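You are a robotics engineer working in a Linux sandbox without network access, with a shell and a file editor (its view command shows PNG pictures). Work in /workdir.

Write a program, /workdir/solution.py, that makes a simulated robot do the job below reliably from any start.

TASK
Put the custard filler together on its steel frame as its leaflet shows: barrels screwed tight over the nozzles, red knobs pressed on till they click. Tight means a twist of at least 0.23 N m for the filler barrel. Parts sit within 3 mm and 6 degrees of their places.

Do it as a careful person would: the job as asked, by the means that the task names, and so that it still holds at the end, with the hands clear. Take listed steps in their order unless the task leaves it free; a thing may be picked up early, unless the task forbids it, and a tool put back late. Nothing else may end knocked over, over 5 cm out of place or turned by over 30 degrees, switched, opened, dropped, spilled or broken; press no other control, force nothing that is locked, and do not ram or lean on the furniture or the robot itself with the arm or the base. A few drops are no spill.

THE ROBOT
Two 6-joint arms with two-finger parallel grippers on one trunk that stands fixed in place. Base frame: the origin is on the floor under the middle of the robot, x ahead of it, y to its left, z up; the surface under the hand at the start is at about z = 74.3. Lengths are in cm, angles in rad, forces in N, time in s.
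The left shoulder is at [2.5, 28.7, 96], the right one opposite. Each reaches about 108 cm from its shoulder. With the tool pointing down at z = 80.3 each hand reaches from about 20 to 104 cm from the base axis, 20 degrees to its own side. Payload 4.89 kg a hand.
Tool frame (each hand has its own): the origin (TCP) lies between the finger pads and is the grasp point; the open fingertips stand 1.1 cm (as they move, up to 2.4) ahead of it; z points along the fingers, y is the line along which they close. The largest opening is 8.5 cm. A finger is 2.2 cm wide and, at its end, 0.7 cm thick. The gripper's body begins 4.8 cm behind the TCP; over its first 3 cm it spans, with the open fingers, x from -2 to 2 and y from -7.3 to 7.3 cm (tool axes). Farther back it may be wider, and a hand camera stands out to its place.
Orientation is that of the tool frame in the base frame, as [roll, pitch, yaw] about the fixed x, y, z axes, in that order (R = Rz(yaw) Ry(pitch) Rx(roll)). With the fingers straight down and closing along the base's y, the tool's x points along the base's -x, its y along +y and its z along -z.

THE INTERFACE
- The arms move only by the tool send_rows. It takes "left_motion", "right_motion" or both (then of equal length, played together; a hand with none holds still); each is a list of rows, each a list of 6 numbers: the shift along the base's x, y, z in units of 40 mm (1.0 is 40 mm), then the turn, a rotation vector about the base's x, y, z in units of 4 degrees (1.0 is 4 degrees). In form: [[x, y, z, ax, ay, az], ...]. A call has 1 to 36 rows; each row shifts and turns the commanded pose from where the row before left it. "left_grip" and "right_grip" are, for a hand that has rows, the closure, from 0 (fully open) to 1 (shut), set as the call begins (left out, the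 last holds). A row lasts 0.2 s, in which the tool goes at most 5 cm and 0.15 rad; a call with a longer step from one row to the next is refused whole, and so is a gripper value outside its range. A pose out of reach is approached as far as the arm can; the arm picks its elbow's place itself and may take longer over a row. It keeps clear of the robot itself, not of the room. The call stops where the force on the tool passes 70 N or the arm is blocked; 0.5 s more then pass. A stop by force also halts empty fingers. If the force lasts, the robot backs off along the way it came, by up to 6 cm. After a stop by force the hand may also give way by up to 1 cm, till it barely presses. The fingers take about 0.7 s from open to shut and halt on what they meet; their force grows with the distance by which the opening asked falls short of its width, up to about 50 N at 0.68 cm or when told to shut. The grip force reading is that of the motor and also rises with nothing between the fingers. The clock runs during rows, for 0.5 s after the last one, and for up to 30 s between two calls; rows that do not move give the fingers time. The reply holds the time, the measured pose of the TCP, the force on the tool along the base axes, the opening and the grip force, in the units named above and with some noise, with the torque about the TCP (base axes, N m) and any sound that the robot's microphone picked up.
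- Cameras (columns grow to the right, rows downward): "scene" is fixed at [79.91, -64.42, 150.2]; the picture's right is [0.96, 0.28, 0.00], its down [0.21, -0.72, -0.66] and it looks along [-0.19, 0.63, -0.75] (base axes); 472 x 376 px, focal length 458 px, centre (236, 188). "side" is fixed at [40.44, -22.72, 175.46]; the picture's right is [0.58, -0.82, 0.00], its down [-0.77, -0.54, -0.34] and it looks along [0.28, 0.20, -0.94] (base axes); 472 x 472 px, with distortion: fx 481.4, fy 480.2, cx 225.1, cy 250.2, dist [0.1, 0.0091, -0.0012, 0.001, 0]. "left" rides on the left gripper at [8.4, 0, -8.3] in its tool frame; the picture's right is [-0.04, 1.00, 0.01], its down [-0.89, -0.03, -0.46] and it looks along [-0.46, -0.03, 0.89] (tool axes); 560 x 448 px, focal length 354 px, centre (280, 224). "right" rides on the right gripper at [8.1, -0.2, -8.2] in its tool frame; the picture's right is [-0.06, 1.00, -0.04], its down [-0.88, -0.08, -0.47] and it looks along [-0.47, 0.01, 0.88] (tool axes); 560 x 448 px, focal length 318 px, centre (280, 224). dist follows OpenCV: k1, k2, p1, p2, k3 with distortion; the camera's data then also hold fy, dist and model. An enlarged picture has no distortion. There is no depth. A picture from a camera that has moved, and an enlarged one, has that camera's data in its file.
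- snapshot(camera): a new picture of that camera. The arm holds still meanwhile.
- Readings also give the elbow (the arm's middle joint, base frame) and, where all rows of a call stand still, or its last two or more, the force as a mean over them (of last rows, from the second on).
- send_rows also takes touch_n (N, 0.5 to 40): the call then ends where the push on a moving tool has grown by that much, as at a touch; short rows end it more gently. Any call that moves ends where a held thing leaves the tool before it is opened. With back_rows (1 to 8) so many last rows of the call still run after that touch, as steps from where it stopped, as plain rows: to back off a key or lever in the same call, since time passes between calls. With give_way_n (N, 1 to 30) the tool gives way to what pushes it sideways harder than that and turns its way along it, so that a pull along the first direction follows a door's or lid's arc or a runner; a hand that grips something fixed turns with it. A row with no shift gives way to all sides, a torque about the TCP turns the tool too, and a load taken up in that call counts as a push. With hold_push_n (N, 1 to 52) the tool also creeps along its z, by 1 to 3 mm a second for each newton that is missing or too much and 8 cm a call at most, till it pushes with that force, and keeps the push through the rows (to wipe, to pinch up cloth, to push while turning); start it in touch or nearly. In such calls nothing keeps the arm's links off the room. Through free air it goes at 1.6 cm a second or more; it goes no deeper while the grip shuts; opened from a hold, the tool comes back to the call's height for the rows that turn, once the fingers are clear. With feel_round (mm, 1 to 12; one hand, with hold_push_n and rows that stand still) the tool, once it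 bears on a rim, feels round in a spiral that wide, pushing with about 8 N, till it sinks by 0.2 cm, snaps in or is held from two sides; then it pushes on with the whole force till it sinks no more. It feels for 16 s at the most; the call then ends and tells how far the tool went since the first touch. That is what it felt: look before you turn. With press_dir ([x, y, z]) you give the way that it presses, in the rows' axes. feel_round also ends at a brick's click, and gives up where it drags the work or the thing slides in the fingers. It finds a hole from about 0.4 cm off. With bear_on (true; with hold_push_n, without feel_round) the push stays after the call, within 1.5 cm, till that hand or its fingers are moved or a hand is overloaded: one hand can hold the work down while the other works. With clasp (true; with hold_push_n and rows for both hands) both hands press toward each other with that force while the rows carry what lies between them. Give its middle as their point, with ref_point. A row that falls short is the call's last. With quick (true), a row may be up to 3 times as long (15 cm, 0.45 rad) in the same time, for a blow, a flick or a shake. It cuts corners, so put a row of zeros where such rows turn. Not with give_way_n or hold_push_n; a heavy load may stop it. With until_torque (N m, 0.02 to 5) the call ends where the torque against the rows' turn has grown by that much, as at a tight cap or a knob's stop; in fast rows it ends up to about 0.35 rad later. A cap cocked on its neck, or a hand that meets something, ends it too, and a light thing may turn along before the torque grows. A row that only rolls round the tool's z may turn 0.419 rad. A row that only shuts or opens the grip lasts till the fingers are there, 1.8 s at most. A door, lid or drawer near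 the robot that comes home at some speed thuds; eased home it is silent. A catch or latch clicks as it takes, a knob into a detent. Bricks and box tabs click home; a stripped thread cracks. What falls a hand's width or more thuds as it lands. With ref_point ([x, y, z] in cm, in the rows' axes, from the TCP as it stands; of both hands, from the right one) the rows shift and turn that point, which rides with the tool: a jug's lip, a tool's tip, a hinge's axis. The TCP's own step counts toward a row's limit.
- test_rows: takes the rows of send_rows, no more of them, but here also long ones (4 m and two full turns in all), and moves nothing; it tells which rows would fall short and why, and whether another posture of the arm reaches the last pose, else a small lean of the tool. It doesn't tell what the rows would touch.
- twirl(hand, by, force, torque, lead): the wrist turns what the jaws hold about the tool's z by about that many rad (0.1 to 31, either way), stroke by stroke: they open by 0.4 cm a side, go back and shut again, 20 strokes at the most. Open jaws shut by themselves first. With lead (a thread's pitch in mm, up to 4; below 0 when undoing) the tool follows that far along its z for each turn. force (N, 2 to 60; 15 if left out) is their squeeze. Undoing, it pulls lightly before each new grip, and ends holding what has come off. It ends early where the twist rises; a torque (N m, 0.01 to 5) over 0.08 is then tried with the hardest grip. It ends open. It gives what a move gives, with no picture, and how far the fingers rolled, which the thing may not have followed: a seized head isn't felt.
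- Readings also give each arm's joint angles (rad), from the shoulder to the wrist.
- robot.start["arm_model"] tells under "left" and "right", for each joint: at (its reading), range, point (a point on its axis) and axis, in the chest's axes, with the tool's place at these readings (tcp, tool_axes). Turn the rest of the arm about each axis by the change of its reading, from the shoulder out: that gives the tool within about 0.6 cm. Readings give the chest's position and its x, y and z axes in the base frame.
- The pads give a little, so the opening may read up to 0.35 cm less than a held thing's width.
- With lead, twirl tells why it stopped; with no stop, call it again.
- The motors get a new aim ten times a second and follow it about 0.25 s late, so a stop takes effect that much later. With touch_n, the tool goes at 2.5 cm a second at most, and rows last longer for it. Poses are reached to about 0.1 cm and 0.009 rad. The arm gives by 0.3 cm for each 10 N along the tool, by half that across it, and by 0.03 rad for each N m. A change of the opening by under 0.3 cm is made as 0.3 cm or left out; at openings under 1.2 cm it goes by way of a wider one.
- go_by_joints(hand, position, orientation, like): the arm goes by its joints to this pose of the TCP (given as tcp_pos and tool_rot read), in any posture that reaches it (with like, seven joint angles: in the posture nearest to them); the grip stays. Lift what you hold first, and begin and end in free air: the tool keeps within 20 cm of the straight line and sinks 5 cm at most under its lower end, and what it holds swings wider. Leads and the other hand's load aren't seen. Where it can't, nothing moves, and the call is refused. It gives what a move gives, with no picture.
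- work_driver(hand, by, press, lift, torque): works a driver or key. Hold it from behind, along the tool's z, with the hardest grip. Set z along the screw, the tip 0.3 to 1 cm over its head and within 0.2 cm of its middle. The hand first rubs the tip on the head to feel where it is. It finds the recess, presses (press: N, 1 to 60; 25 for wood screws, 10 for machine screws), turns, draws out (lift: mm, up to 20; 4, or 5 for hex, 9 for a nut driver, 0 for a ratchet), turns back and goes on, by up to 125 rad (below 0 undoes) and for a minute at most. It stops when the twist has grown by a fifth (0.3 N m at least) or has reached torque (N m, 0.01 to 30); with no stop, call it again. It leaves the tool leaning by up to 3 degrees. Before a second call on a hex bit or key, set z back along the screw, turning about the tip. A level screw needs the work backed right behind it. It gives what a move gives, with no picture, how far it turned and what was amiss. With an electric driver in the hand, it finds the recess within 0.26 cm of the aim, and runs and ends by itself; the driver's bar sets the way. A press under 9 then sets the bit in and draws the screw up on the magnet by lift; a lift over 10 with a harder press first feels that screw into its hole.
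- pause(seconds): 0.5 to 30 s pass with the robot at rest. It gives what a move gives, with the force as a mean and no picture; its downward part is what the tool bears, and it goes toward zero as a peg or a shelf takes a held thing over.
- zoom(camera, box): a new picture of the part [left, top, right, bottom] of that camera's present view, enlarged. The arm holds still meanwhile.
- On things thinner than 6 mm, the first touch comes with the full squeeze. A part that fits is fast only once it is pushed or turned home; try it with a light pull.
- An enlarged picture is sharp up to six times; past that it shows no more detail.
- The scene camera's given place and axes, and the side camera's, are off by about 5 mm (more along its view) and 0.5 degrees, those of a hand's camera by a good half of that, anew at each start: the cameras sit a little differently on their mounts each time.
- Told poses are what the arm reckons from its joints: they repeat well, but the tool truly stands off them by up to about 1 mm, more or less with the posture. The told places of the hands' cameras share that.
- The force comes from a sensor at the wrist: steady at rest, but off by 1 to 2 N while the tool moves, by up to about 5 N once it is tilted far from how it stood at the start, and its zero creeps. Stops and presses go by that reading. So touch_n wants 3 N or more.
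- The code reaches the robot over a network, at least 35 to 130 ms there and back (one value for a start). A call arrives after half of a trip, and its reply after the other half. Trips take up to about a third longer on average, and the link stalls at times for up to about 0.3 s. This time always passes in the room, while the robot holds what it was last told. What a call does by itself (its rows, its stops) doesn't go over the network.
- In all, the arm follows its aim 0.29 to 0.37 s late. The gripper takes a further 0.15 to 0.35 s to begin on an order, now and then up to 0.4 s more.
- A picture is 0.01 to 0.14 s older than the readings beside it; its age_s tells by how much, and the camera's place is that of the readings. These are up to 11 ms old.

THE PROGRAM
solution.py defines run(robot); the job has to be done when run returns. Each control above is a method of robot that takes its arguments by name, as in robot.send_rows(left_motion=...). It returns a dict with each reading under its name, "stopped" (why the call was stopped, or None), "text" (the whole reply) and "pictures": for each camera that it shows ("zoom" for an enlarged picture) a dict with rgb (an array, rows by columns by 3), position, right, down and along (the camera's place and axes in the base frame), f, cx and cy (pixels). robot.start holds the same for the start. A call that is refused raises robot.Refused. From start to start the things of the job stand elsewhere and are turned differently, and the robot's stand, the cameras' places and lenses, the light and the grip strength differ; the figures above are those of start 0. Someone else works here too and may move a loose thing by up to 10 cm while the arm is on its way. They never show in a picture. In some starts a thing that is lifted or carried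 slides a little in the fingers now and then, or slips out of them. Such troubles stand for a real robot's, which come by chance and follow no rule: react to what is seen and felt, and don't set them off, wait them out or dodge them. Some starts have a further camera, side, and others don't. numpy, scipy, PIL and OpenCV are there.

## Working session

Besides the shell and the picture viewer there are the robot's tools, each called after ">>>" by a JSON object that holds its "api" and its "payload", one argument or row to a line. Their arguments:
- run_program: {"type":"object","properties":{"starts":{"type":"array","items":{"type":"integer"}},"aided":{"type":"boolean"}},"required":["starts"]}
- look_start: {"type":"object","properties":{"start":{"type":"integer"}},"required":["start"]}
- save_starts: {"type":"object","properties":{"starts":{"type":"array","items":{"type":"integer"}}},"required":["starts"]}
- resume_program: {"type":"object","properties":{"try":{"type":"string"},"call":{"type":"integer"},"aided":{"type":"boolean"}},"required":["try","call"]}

Start 0 reads:
time_s: 0.0
left_tcp_pos: [63.51, 13.05, 100.47]
left_tool_rot: [3.142, 0.0, 3.141]
left_contact_force: [0.0, 0.0, 0.0]
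left_ft_torque: [0.0, 0.0, 0.0]
left_width: 8.5
left_grasp_force: 0.0
left_joint angles: [0.257, 0.368, 0.0, 1.485, 1.855, 1.571, 0.257]
left_elbow: [20.6, 37.39, 135.59]
right_tcp_pos: [61.55, -34.01, 109.07]
right_tool_rot: [3.14, 0.002, 3.141]
right_contact_force: [0.0, 0.0, 0.0]
right_ft_torque: [0.0, 0.0, 0.0]
right_width: 8.5
right_grasp_force: 0.0
right_joint angles: [-0.099, 0.131, 0.0, 1.564, 1.696, 1.569, -0.098]
right_elbow: [11.61, -41.9, 138.08]
chest position: [-0.0, 0.0, 96.0]
chest axes: [[1.0, 0.0, 0.0], [0.0, 1.0, 0.0], [0.0, 0.0, 1.0]]
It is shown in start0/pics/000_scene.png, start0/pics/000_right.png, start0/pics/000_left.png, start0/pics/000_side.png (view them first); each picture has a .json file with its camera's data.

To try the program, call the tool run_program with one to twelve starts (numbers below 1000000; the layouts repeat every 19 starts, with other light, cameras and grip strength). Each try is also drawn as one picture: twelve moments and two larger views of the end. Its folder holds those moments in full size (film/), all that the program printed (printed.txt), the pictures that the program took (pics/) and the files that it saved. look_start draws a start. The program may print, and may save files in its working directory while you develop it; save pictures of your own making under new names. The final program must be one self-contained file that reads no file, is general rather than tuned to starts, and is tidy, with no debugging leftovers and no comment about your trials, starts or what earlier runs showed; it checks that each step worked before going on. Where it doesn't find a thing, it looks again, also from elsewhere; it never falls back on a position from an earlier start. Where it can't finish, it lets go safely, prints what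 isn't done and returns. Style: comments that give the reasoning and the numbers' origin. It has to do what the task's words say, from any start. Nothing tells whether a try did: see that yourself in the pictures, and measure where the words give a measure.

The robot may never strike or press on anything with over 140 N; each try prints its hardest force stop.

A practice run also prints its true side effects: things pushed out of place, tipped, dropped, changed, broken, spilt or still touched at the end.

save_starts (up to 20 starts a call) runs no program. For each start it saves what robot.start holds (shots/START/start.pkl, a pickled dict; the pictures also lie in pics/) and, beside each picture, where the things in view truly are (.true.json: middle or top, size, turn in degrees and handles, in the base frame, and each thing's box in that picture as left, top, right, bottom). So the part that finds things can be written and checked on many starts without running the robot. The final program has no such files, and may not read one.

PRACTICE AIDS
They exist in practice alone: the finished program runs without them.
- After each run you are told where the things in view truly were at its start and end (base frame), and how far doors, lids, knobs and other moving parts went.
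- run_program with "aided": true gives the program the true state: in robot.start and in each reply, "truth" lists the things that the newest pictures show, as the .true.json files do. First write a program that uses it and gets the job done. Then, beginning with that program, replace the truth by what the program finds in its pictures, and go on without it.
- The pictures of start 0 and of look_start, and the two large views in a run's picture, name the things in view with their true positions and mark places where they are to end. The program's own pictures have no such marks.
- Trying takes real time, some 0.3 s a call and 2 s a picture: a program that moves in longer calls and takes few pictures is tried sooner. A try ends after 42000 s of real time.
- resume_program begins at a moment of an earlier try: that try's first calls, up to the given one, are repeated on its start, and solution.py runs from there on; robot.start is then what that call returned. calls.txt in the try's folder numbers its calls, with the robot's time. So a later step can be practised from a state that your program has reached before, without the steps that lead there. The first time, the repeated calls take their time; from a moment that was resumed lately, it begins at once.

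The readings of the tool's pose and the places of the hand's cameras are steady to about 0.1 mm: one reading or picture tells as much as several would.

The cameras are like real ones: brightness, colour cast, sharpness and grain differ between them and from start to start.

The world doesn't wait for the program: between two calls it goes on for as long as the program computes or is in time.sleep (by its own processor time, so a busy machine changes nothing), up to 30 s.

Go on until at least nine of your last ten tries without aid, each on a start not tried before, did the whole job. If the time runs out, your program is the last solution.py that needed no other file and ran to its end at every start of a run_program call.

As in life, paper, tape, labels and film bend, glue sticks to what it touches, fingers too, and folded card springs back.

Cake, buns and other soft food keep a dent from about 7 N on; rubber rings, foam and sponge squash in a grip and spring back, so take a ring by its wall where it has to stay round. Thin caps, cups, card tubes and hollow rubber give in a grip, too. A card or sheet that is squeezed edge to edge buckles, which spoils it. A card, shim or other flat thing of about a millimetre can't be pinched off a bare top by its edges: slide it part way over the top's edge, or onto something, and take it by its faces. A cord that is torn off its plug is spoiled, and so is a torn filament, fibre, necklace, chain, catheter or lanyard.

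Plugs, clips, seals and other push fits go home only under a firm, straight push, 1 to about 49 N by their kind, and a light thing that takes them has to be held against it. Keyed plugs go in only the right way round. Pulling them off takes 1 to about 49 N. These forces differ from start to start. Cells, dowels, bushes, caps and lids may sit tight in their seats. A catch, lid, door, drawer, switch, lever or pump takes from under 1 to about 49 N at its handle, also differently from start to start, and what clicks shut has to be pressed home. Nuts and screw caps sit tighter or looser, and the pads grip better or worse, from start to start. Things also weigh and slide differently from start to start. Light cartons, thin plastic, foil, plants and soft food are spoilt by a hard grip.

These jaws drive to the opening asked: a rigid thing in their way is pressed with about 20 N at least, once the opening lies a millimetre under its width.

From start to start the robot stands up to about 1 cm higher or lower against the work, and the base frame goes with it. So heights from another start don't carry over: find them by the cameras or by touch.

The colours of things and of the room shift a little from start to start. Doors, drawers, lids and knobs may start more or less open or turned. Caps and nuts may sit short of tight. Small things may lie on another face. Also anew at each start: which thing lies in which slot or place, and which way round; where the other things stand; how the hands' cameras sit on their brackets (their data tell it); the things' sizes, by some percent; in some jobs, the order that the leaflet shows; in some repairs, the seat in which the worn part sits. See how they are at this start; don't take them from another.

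```bash
cd /workdir; ls -laR . | head -50; for f in start0/pics/*.json; do echo $f; cat $f; echo; done; nproc; python3 -c "import cv2, scipy, numpy; print(cv2.__version__, scipy.__version__, numpy.__version__)"
```

```text
.:
total 16
drwxr-xr-x  4 agent agent 4096 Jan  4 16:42 .
drwxr-xr-x 22 root  root  4096 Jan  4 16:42 ..
drwxr-xr-x  2 agent agent 4096 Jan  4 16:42 pics
drwxr-xr-x  3 agent agent 4096 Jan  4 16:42 start0

./pics:
total 8
drwxr-xr-x 2 agent agent 4096 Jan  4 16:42 .
drwxr-xr-x 4 agent agent 4096 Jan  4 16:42 ..

./start0:
total 12
drwxr-xr-x 3 agent agent 4096 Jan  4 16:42 .
drwxr-xr-x 4 agent agent 4096 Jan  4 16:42 ..
drwxr-xr-x 2 agent agent 4096 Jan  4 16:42 pics

./start0/pics:
total 1336
drwxr-xr-x 2 agent agent   4096 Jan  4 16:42 .
drwxr-xr-x 3 agent agent   4096 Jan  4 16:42 ..
-rw-r--r-- 1 agent agent    198 Jan  1  1970 000_left.json
-rw-r--r-- 1 agent agent 357693 Jan  1  1970 000_left.png
-rw-r--r-- 1 agent agent    196 Jan  1  1970 000_right.json
-rw-r--r-- 1 agent agent 355760 Jan  1  1970 000_right.png
-rw-r--r-- 1 agent agent    192 Jan  1  1970 000_scene.json
-rw-r--r-- 1 agent agent 310272 Jan  1  1970 000_scene.png
-rw-r--r-- 1 agent agent    271 Jan  1  1970 000_side.json
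-rw-r--r-- 1 agent agent 311613 Jan  1  1970 000_side.png
start0/pics/000_left.json
{"position": [55.14, 13.08, 108.91], "right": [0.0382, 0.9992, -0.0104], "down": [0.8877, -0.0291, 0.4595], "along": [0.4589, -0.0267, -0.8881], "f": 354.5, "cx": 280.0, "cy": 224.0, "age_s": 0.039}
start0/pics/000_right.json
{"position": [53.46, -34.23, 117.19], "right": [0.0625, 0.997, 0.0454], "down": [0.8805, -0.0765, 0.4679], "along": [0.4699, 0.0108, -0.8826], "f": 318.1, "cx": 280.0, "cy": 224.0, "age_s": 0.021}
start0/pics/000_scene.json
{"position": [79.91, -64.42, 150.2], "right": [0.9588, 0.284, 0.0], "down": [0.213, -0.719, -0.6616], "along": [-0.1879, 0.6343, -0.7499], "f": 457.6, "cx": 236.0, "cy": 188.0, "age_s": 0.091}
start0/pics/000_side.json
{"position": [40.44, -22.72, 175.46], "right": [0.5757, -0.8177, 0.0], "down": [-0.7685, -0.5411, -0.3414], "along": [0.2792, 0.1965, -0.9399], "f": 481.4, "cx": 225.1, "cy": 250.2, "fy": 480.2, "dist": [0.1, 0.0091, -0.0012, 0.001, 0], "model": "radial", "age_s": 0.092}
2
4.12.0 1.16.1 2.3.5
```

View /workdir/start0/pics/000_scene.png

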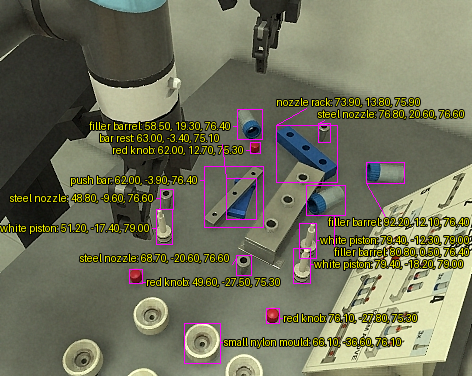

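View /workdir/start0/pics/000_right.png

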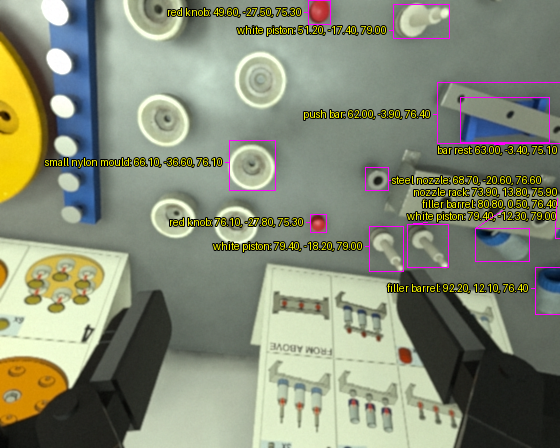

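View /workdir/start0/pics/000_left.png

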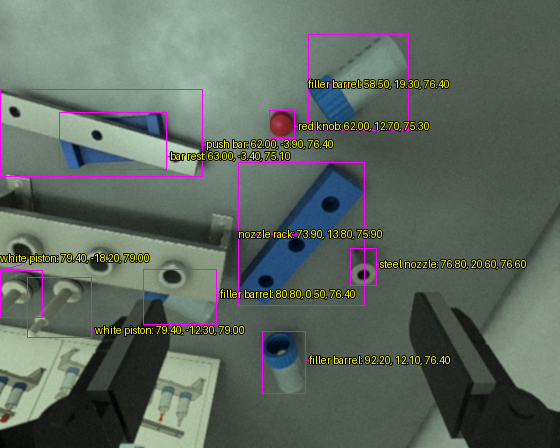

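View /workdir/start0/pics/000_side.png

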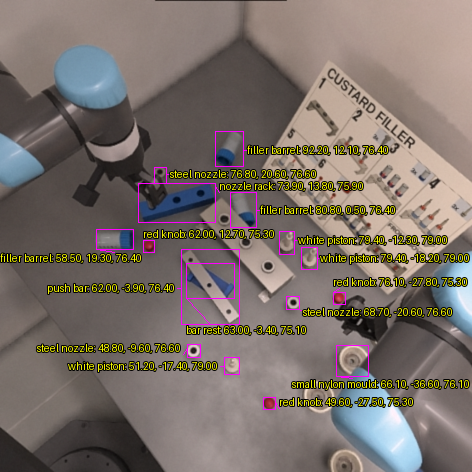

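>>> {"api": "save_starts", "payload": {
  "starts": [0,1,2,3,4,5,6,7,8,9,10,11,12,13,14,15,16,17,18,19]
}}

```text
shots/0: start.pkl, pics/000_scene.true.json, pics/000_right.true.json, pics/000_left.true.json, pics/000_side.true.json
shots/1: start.pkl, pics/000_scene.true.json, pics/000_right.true.json, pics/000_left.true.json, pics/000_side.true.json
shots/2: start.pkl, pics/000_scene.true.json, pics/000_right.true.json, pics/000_left.true.json, pics/000_side.true.json
shots/3: start.pkl, pics/000_scene.true.json, pics/000_right.true.json, pics/000_left.true.json, pics/000_side.true.json
shots/4: start.pkl, pics/000_scene.true.json, pics/000_right.true.json, pics/000_left.true.json, pics/000_side.true.json
shots/5: start.pkl, pics/000_scene.true.json, pics/000_right.true.json, pics/000_left.true.json, pics/000_side.true.json
shots/6: start.pkl, pics/000_scene.true.json, pics/000_right.true.json, pics/000_left.true.json, pics/000_side.true.json
shots/7: start.pkl, pics/000_scene.true.json, pics/000_right.true.json, pics/000_left.true.json, pics/000_side.true.json
shots/8: start.pkl, pics/000_scene.true.json, pics/000_right.true.json, pics/000_left.true.json, pics/000_side.true.json
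shots/9: start.pkl, pics/000_scene.true.json, pics/000_right.true.json, pics/000_left.true.json, pics/000_side.true.json
shots/10: start.pkl, pics/000_scene.true.json, pics/000_right.true.json, pics/000_left.true.json, pics/000_side.true.json
shots/11: start.pkl, pics/000_scene.true.json, pics/000_right.true.json, pics/000_left.true.json, pics/000_side.true.json
shots/12: start.pkl, pics/000_scene.true.json, pics/000_right.true.json, pics/000_left.true.json, pics/000_side.true.json
shots/13: start.pkl, pics/000_scene.true.json, pics/000_right.true.json, pics/000_left.true.json, pics/000_side.true.json
shots/14: start.pkl, pics/000_scene.true.json, pics/000_right.true.json, pics/000_left.true.json, pics/000_side.true.json
shots/15: start.pkl, pics/000_scene.true.json, pics/000_right.true.json, pics/000_left.true.json, pics/000_side.true.json
shots/16: start.pkl, pics/000_scene.true.json, pics/000_right.true.json, pics/000_left.true.json, pics/000_side.true.json
shots/17: start.pkl, pics/000_scene.true.json, pics/000_right.true.json, pics/000_left.true.json, pics/000_side.true.json
shots/18: start.pkl, pics/000_scene.true.json, pics/000_right.true.json, pics/000_left.true.json, pics/000_side.true.json
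shots/19: start.pkl, pics/000_scene.true.json, pics/000_right.true.json, pics/000_left.true.json, pics/000_side.true.json
```

```bash
cd /workdir; ls -R shots | head -40; cat shots/0/pics/*scene*.true.json
```

```text
shots:
0
1
10
11
12
13
14
15
16
17
18
19
2
3
4
5
6
7
8
9

shots/0:
pics
start.pkl

shots/0/pics:
000_left.json
000_left.png
000_left.true.json
000_right.json
000_right.png
000_right.true.json
000_scene.json
000_scene.png
000_scene.true.json
000_side.json
000_side.png
000_side.true.json

{"time_s": 0.0, "things": [{"name": "push bar", "centre": [62.0, -3.9, 76.4], "size": [18.3, 2.6, 1.1], "yaw": -109.0, "tilt": 0, "foot_top_z": [75.8, 77.0], "box": [204, 166, 263, 227]}, {"name": "steel nozzle", "centre": [68.7, -20.6, 76.6], "size": [2.6, 2.6, 4.5], "yaw": -10.0, "tilt": 0, "foot_top_z": [74.3, 78.9], "box": [236, 255, 251, 275]}, {"name": "white piston", "centre": [51.2, -17.4, 79.0], "size": [3.0, 3.0, 9.3], "yaw": -41.0, "tilt": 0, "foot_top_z": [74.3, 83.7], "box": [156, 209, 172, 244]}, {"name": "steel nozzle", "centre": [48.8, -9.6, 76.6], "size": [2.6, 2.6, 4.5], "yaw": -12.0, "tilt": 0, "foot_top_z": [74.3, 78.9], "box": [160, 189, 173, 209]}, {"name": "white piston", "centre": [79.4, -18.2, 79.0], "size": [3.0, 3.0, 9.3], "yaw": -101.0, "tilt": 0, "foot_top_z": [74.3, 83.7], "box": [293, 248, 310, 283]}, {"name": "steel nozzle", "centre": [76.8, 20.6, 76.6], "size": [2.6, 2.6, 4.5], "yaw": -72.0, "tilt": 0, "foot_top_z": [74.3, 78.9], "box": [318, 123, 330, 142]}, {"name": "white piston", "centre": [79.4, -12.3, 79.0], "size": [3.0, 3.0, 9.3], "yaw": 135.0, "tilt": 0, "foot_top_z": [74.3, 83.7], "box": [299, 223, 316, 258]}, {"name": "filler barrel", "centre": [58.5, 19.3, 76.4], "size": [4.2, 4.2, 7.3], "yaw": 125.0, "tilt": 93, "foot_top_z": [74.1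, 78.7], "box": [237, 109, 262, 139]}, {"name": "red knob", "centre": [62.0, 12.7, 75.3], "size": [2.3, 2.3, 2.0], "yaw": 157.0, "tilt": 0, "foot_top_z": [74.3, 76.3], "box": [250, 142, 260, 153]}, {"name": "filler barrel", "centre": [92.2, 12.1, 76.4], "size": [4.2, 4.2, 7.3], "yaw": 12.0, "tilt": 93, "foot_top_z": [74.1, 78.7], "box": [366, 162, 404, 183]}, {"name": "red knob", "centre": [76.1, -27.8, 75.3], "size": [2.3, 2.3, 2.0], "yaw": -17.0, "tilt": 0, "foot_top_z": [74.3, 76.3], "box": [266, 308, 279, 323]}, {"name": "filler barrel", "centre": [80.8, 0.5, 76.4], "size": [4.2, 4.2, 7.3], "yaw": 50.0, "tilt": 93, "foot_top_z": [74.1, 78.7], "box": [306, 185, 345, 215]}, {"name": "red knob", "centre": [49.6, -27.5, 75.3], "size": [2.3, 2.3, 2.0], "yaw": -71.0, "tilt": 0, "foot_top_z": [74.3, 76.3], "box": [129, 269, 142, 283]}, {"name": "nozzle rack", "centre": [73.9, 13.8, 75.9], "size": [3.8, 16.9, 3.0], "yaw": -127.0, "tilt": 0, "foot_top_z": [74.3, 77.4], "box": [276, 125, 337, 182]}, {"name": "bar rest", "centre": [63.0, -3.4, 75.1], "size": [9.7, 4.7, 1.5], "yaw": -90.0, "tilt": 0, "foot_top_z": [74.3, 75.9], "box": [226, 178, 256, 219]}, {"name": "small nylon mould", "centre": [66.1, -36.6, 76.1], "size": [5.6, 5.9, 3.4], "yaw": -120.0, "tilt": 0, "foot_top_z": [74.4, 77.8], "box": [184, 323, 220, 363]}]}
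```

```bash
cd /workdir; cat > /tmp/m.py <<'E'
from PIL import Image
import sys
for cam,(w,h) in dict(scene=(472,376),side=(472,472)).items():
  for k in range(2):
    im=Image.new('RGB',(w*4,h*3))
    for j,i in enumerate(range(k*10,k*10+10)):
        im.paste(Image.open(f'shots/{i}/pics/000_{cam}.png'),((j%4)*w,(j//4)*h))
    im.save(f'pics/m_{cam}{k}.png')
E
python3 /tmp/m.py
python3 - <<'E'
import pickle,json
d=pickle.load(open('/workdir/shots/0/start.pkl','rb'))
for k,v in d.items():
    if k!='pictures': print(k,v)
print({k:list(v) for k,v in d['pictures'].items()})
for i in range(20):
    d=pickle.load(open(f'/workdir/shots/{i}/start.pkl','rb'))
    print(i,d['left_tcp_pos'],d['right_tcp_pos'],{k:(v['rgb'].shape,v['f'],[round(x) for x in v['position']]) for k,v in d['pictures'].items()})
E
```

```text
stopped None
text time_s: 0.0
left_tcp_pos: [63.51, 13.05, 100.47]
left_tool_rot: [3.142, 0.0, 3.141]
left_contact_force: [0.0, 0.0, 0.0]
left_ft_torque: [0.0, 0.0, 0.0]
left_width: 8.5
left_grasp_force: 0.0
left_joint angles: [0.257, 0.368, 0.0, 1.485, 1.855, 1.571, 0.257]
left_elbow: [20.6, 37.39, 135.59]
right_tcp_pos: [61.55, -34.01, 109.07]
right_tool_rot: [3.14, 0.002, 3.141]
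right_contact_force: [0.0, 0.0, 0.0]
right_ft_torque: [0.0, 0.0, 0.0]
right_width: 8.5
right_grasp_force: 0.0
right_joint angles: [-0.099, 0.131, 0.0, 1.564, 1.696, 1.569, -0.098]
right_elbow: [11.61, -41.9, 138.08]
chest position: [-0.0, 0.0, 96.0]
chest axes: [[1.0, 0.0, 0.0], [0.0, 1.0, 0.0], [0.0, 0.0, 1.0]]
time_s 0.0
left_tcp_pos [63.51, 13.05, 100.47]
left_tool_rot [3.142, 0.0, 3.141]
left_contact_force [0.0, 0.0, 0.0]
left_ft_torque [0.0, 0.0, 0.0]
left_width 8.5
left_grasp_force 0.0
left_joint angles [0.257, 0.368, 0.0, 1.485, 1.855, 1.571, 0.257]
left_elbow [20.6, 37.39, 135.59]
right_tcp_pos [61.55, -34.01, 109.07]
right_tool_rot [3.14, 0.002, 3.141]
right_contact_force [0.0, 0.0, 0.0]
right_ft_torque [0.0, 0.0, 0.0]
right_width 8.5
right_grasp_force 0.0
right_joint angles [-0.099, 0.131, 0.0, 1.564, 1.696, 1.569, -0.098]
right_elbow [11.61, -41.9, 138.08]
chest position [-0.0, 0.0, 96.0]
chest axes [[1.0, 0.0, 0.0], [0.0, 1.0, 0.0], [0.0, 0.0, 1.0]]
arm_model {'left': {'at': [0.25674, 0.36896, 0.0, 1.48562, 1.85494, 1.57027, 0.25726], 'range': [[-2.96706, 2.96706], [-1.65806, 1.95477], [0.0, 0.0], [0.03491, 2.86234], [-1.15192, 4.76475], [-2.96706, 2.96706], [-3.05433, 3.05433]], 'point': [[6.0, 42.0, 0.0], [2.5, 28.65, 0.0], [2.5, 28.65, 0.0], [20.65, 37.43, 39.64], [57.05, 27.88, 28.66], [53.82, 15.59, 28.66], [63.5, 13.05, 18.67]], 'axis': [[0.0, 0.0, -1.0], [0.2539, 0.9672, 0.0], [0.0, 0.0, 0.0], [0.2539, 0.9672, 0.0], [-0.2539, -0.9672, 0.0], [0.9672, -0.2539, 0.0003], [-0.0002, 0.0005, 1.0]], 'slides': [False, False, False, False, False, False, False], 'tcp': [63.5, 13.04, 4.46], 'tool_axes': [[-1.0, -0.0006, -0.0002], [-0.0006, 1.0, -0.0005], [0.0002, -0.0005, -1.0]]}, 'right': {'at': [-0.09879, 0.13125, 0.0, 1.56416, 1.69646, 1.56957, -0.09844], 'range':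 [[-2.96706, 2.96706], [-1.65806, 1.95477], [0.0, 0.0], [0.03491, 2.86234], [-1.15192, 4.76475], [-2.96706, 2.96706], [-3.05433, 3.05433]], 'point': [[6.0, -42.0, 0.0], [7.36, -28.27, 0.0], [7.36, -28.27, 0.0], [11.6, -41.85, 42.13], [50.31, -45.69, 37.27], [51.56, -33.05, 37.27], [61.52, -34.03, 27.28]], 'axis': [[0.0, 0.0, 1.0], [0.0986, 0.9951, 0.0], [0.0, 0.0, 0.0], [0.0986, 0.9951, 0.0], [-0.0986, -0.9951, 0.0], [-0.9951, 0.0986, -0.0011], [0.0012, 0.001, -1.0]], 'slides': [False, False, False, False, False, False, False], 'tcp': [61.54, -34.01, 13.07], 'tool_axes': [[-1.0, 0.0004, -0.0012], [0.0004, 1.0, 0.001], [0.0012, 0.001, -1.0]]}}
{'scene': ['position', 'right', 'down', 'along', 'f', 'cx', 'cy', 'age_s', 'rgb'], 'right': ['position', 'right', 'down', 'along', 'f', 'cx', 'cy', 'age_s', 'rgb'], 'left': ['position', 'right', 'down', 'along', 'f', 'cx', 'cy', 'age_s', 'rgb'], 'side': ['position', 'right', 'down', 'along', 'f', 'cx', 'cy', 'fy', 'dist', 'model', 'age_s', 'rgb']}
0 [63.51, 13.05, 100.47] [61.55, -34.01, 109.07] {'scene': ((376, 472, 3), 457.6, [80, -64, 150]), 'right': ((448, 560, 3), 318.1, [53, -34, 117]), 'left': ((448, 560, 3), 354.5, [55, 13, 109]), 'side': ((472, 472, 3), 481.4, [40, -23, 175])}
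1 [60.16, 31.57, 108.44] [53.93, -15.46, 106.35] {'scene': ((376, 472, 3), 434.6, [92, -42, 160]), 'right': ((448, 560, 3), 342.2, [46, -16, 115]), 'left': ((448, 560, 3), 329.6, [53, 31, 117]), 'side': ((472, 472, 3), 498.6, [34, 15, 181])}
2 [48.74, 49.04, 101.71] [56.03, 0.82, 103.4] {'scene': ((376, 472, 3), 516.5, [87, -65, 153]), 'right': ((448, 560, 3), 330.4, [48, 0, 112]), 'left': ((448, 560, 3), 290.3, [41, 50, 110]), 'side': ((472, 472, 3), 362.7, [32, 20, 178])}
3 [56.05, 54.45, 107.13] [62.52, -3.47, 100.39] {'scene': ((376, 472, 3), 497.5, [21, -24, 159]), 'right': ((448, 560, 3), 364.7, [55, -4, 109]), 'left': ((448, 560, 3), 301.2, [48, 55, 116]), 'side': ((472, 472, 3), 643.4, [101, -38, 184])}
4 [50.82, 59.47, 99.54] [47.36, 2.15, 110.29] {'scene': ((376, 472, 3), 414.7, [98, -14, 148]), 'right': ((448, 560, 3), 351.8, [40, 2, 118]), 'left': ((448, 560, 3), 336.8, [43, 60, 108]), 'side': ((472, 472, 3), 337.0, [43, 30, 181])}
5 [48.8, 42.46, 101.74] [55.11, -10.23, 111.16] {'scene': ((376, 472, 3), 458.5, [77, -40, 149]), 'right': ((448, 560, 3), 339.1, [47, -10, 119]), 'left': ((448, 560, 3), 296.5, [41, 43, 110]), 'side': ((472, 472, 3), 538.4, [30, 2, 175])}
6 [50.71, 24.01, 109.73] [60.88, -25.61, 109.66] {'scene': ((376, 472, 3), 432.3, [17, -59, 139]), 'right': ((448, 560, 3), 313.4, [53, -25, 118]), 'left': ((448, 560, 3), 355.7, [43, 24, 118]), 'side': ((472, 472, 3), 637.0, [-16, -114, 178])}
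7 [67.33, 35.4, 107.49] [53.1, -17.87, 107.46] {'scene': ((376, 472, 3), 489.7, [70, -60, 139]), 'right': ((448, 560, 3), 302.8, [45, -18, 115]), 'left': ((448, 560, 3), 338.0, [59, 35, 116]), 'side': ((472, 472, 3), 437.9, [43, -7, 181])}
8 [68.13, 29.38, 106.09] [54.42, -13.47, 106.2] {'scene': ((376, 472, 3), 441.2, [62, -49, 161]), 'right': ((448, 560, 3), 305.3, [47, -14, 114]), 'left': ((448, 560, 3), 362.7, [60, 29, 115]), 'side': ((472, 472, 3), 624.4, [19, -74, 225])}
9 [40.75, 58.63, 102.31] [47.22, 4.18, 110.52] {'scene': ((376, 472, 3), 516.5, [98, -48, 171]), 'right': ((448, 560, 3), 291.9, [39, 5, 119]), 'left': ((448, 560, 3), 348.2, [33, 58, 111]), 'side': ((472, 472, 3), 630.7, [26, -57, 222])}
10 [50.0, 40.13, 103.01] [56.05, 2.21, 105.45] {'scene': ((376, 472, 3), 431.6, [90, -28, 151]), 'right': ((448, 560, 3), 355.0, [48, 3, 114]), 'left': ((448, 560, 3), 311.1, [42, 40, 112]), 'side': ((472, 472, 3), 465.9, [42, 8, 176])}
11 [51.05, 54.71, 109.85] [55.99, 3.21, 101.57] {'scene': ((376, 472, 3), 382.9, [100, -25, 147]), 'right': ((448, 560, 3), 299.9, [48, 4, 110]), 'left': ((448, 560, 3), 315.3, [43, 54, 118]), 'side': ((472, 472, 3), 593.3, [31, 9, 177])}
12 [58.09, 26.58, 111.35] [65.16, -23.13, 103.99] {'scene': ((376, 472, 3), 516.5, [10, -45, 191]), 'right': ((448, 560, 3), 350.3, [57, -23, 112]), 'left': ((448, 560, 3), 300.0, [50, 27, 119]), 'side': ((472, 472, 3), 412.3, [98, -24, 163])}
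13 [56.21, 52.91, 107.2] [56.03, -0.58, 103.82] {'scene': ((376, 472, 3), 411.9, [65, -19, 166]), 'right': ((448, 560, 3), 315.5, [48, -1, 112]), 'left': ((448, 560, 3), 324.5, [48, 53, 116]), 'side': ((472, 472, 3), 637.0, [123, -27, 187])}
14 [68.75, 39.48, 104.63] [59.2, -14.3, 108.95] {'scene': ((376, 472, 3), 426.0, [76, -47, 153]), 'right': ((448, 560, 3), 342.4, [51, -15, 117]), 'left': ((448, 560, 3), 311.8, [61, 39, 113]), 'side': ((472, 472, 3), 637.0, [-36, -137, 204])}
15 [53.07, 18.05, 103.83] [67.78, -26.08, 106.4] {'scene': ((376, 472, 3), 407.8, [93, -54, 138]), 'right': ((448, 560, 3), 325.6, [59, -26, 115]), 'left': ((448, 560, 3), 306.3, [45, 18, 112]), 'side': ((472, 472, 3), 429.3, [42, -12, 176])}
16 [61.13, 32.85, 100.63] [53.68, -16.25, 110.79] {'scene': ((376, 472, 3), 475.5, [85, -42, 150]), 'right': ((448, 560, 3), 295.1, [46, -16, 119]), 'left': ((448, 560, 3), 295.7, [53, 33, 109]), 'side': ((472, 472, 3), 511.3, [38, 4, 171])}
17 [51.93, 45.41, 109.45] [56.07, 0.14, 106.45] {'scene': ((376, 472, 3), 516.5, [92, -47, 183]), 'right': ((448, 560, 3), 350.2, [48, 0, 115]), 'left': ((448, 560, 3), 341.1, [44, 45, 118]), 'side': ((472, 472, 3), 637.0, [33, 26, 210])}
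18 [51.21, 22.86, 103.86] [62.2, -19.34, 105.07] {'scene': ((376, 472, 3), 454.2, [17, -25, 159]), 'right': ((448, 560, 3), 313.8, [54, -19, 114]), 'left': ((448, 560, 3), 290.9, [43, 23, 113]), 'side': ((472, 472, 3), 494.0, [93, -29, 159])}
19 [52.46, 19.77, 110.48] [58.23, -35.24, 106.46] {'scene': ((376, 472, 3), 447.9, [52, -78, 138]), 'right': ((448, 560, 3), 329.9, [50, -35, 115]), 'left': ((448, 560, 3), 344.2, [44, 20, 119]), 'side': ((472, 472, 3), 637.0, [-82, -120, 201])}
```

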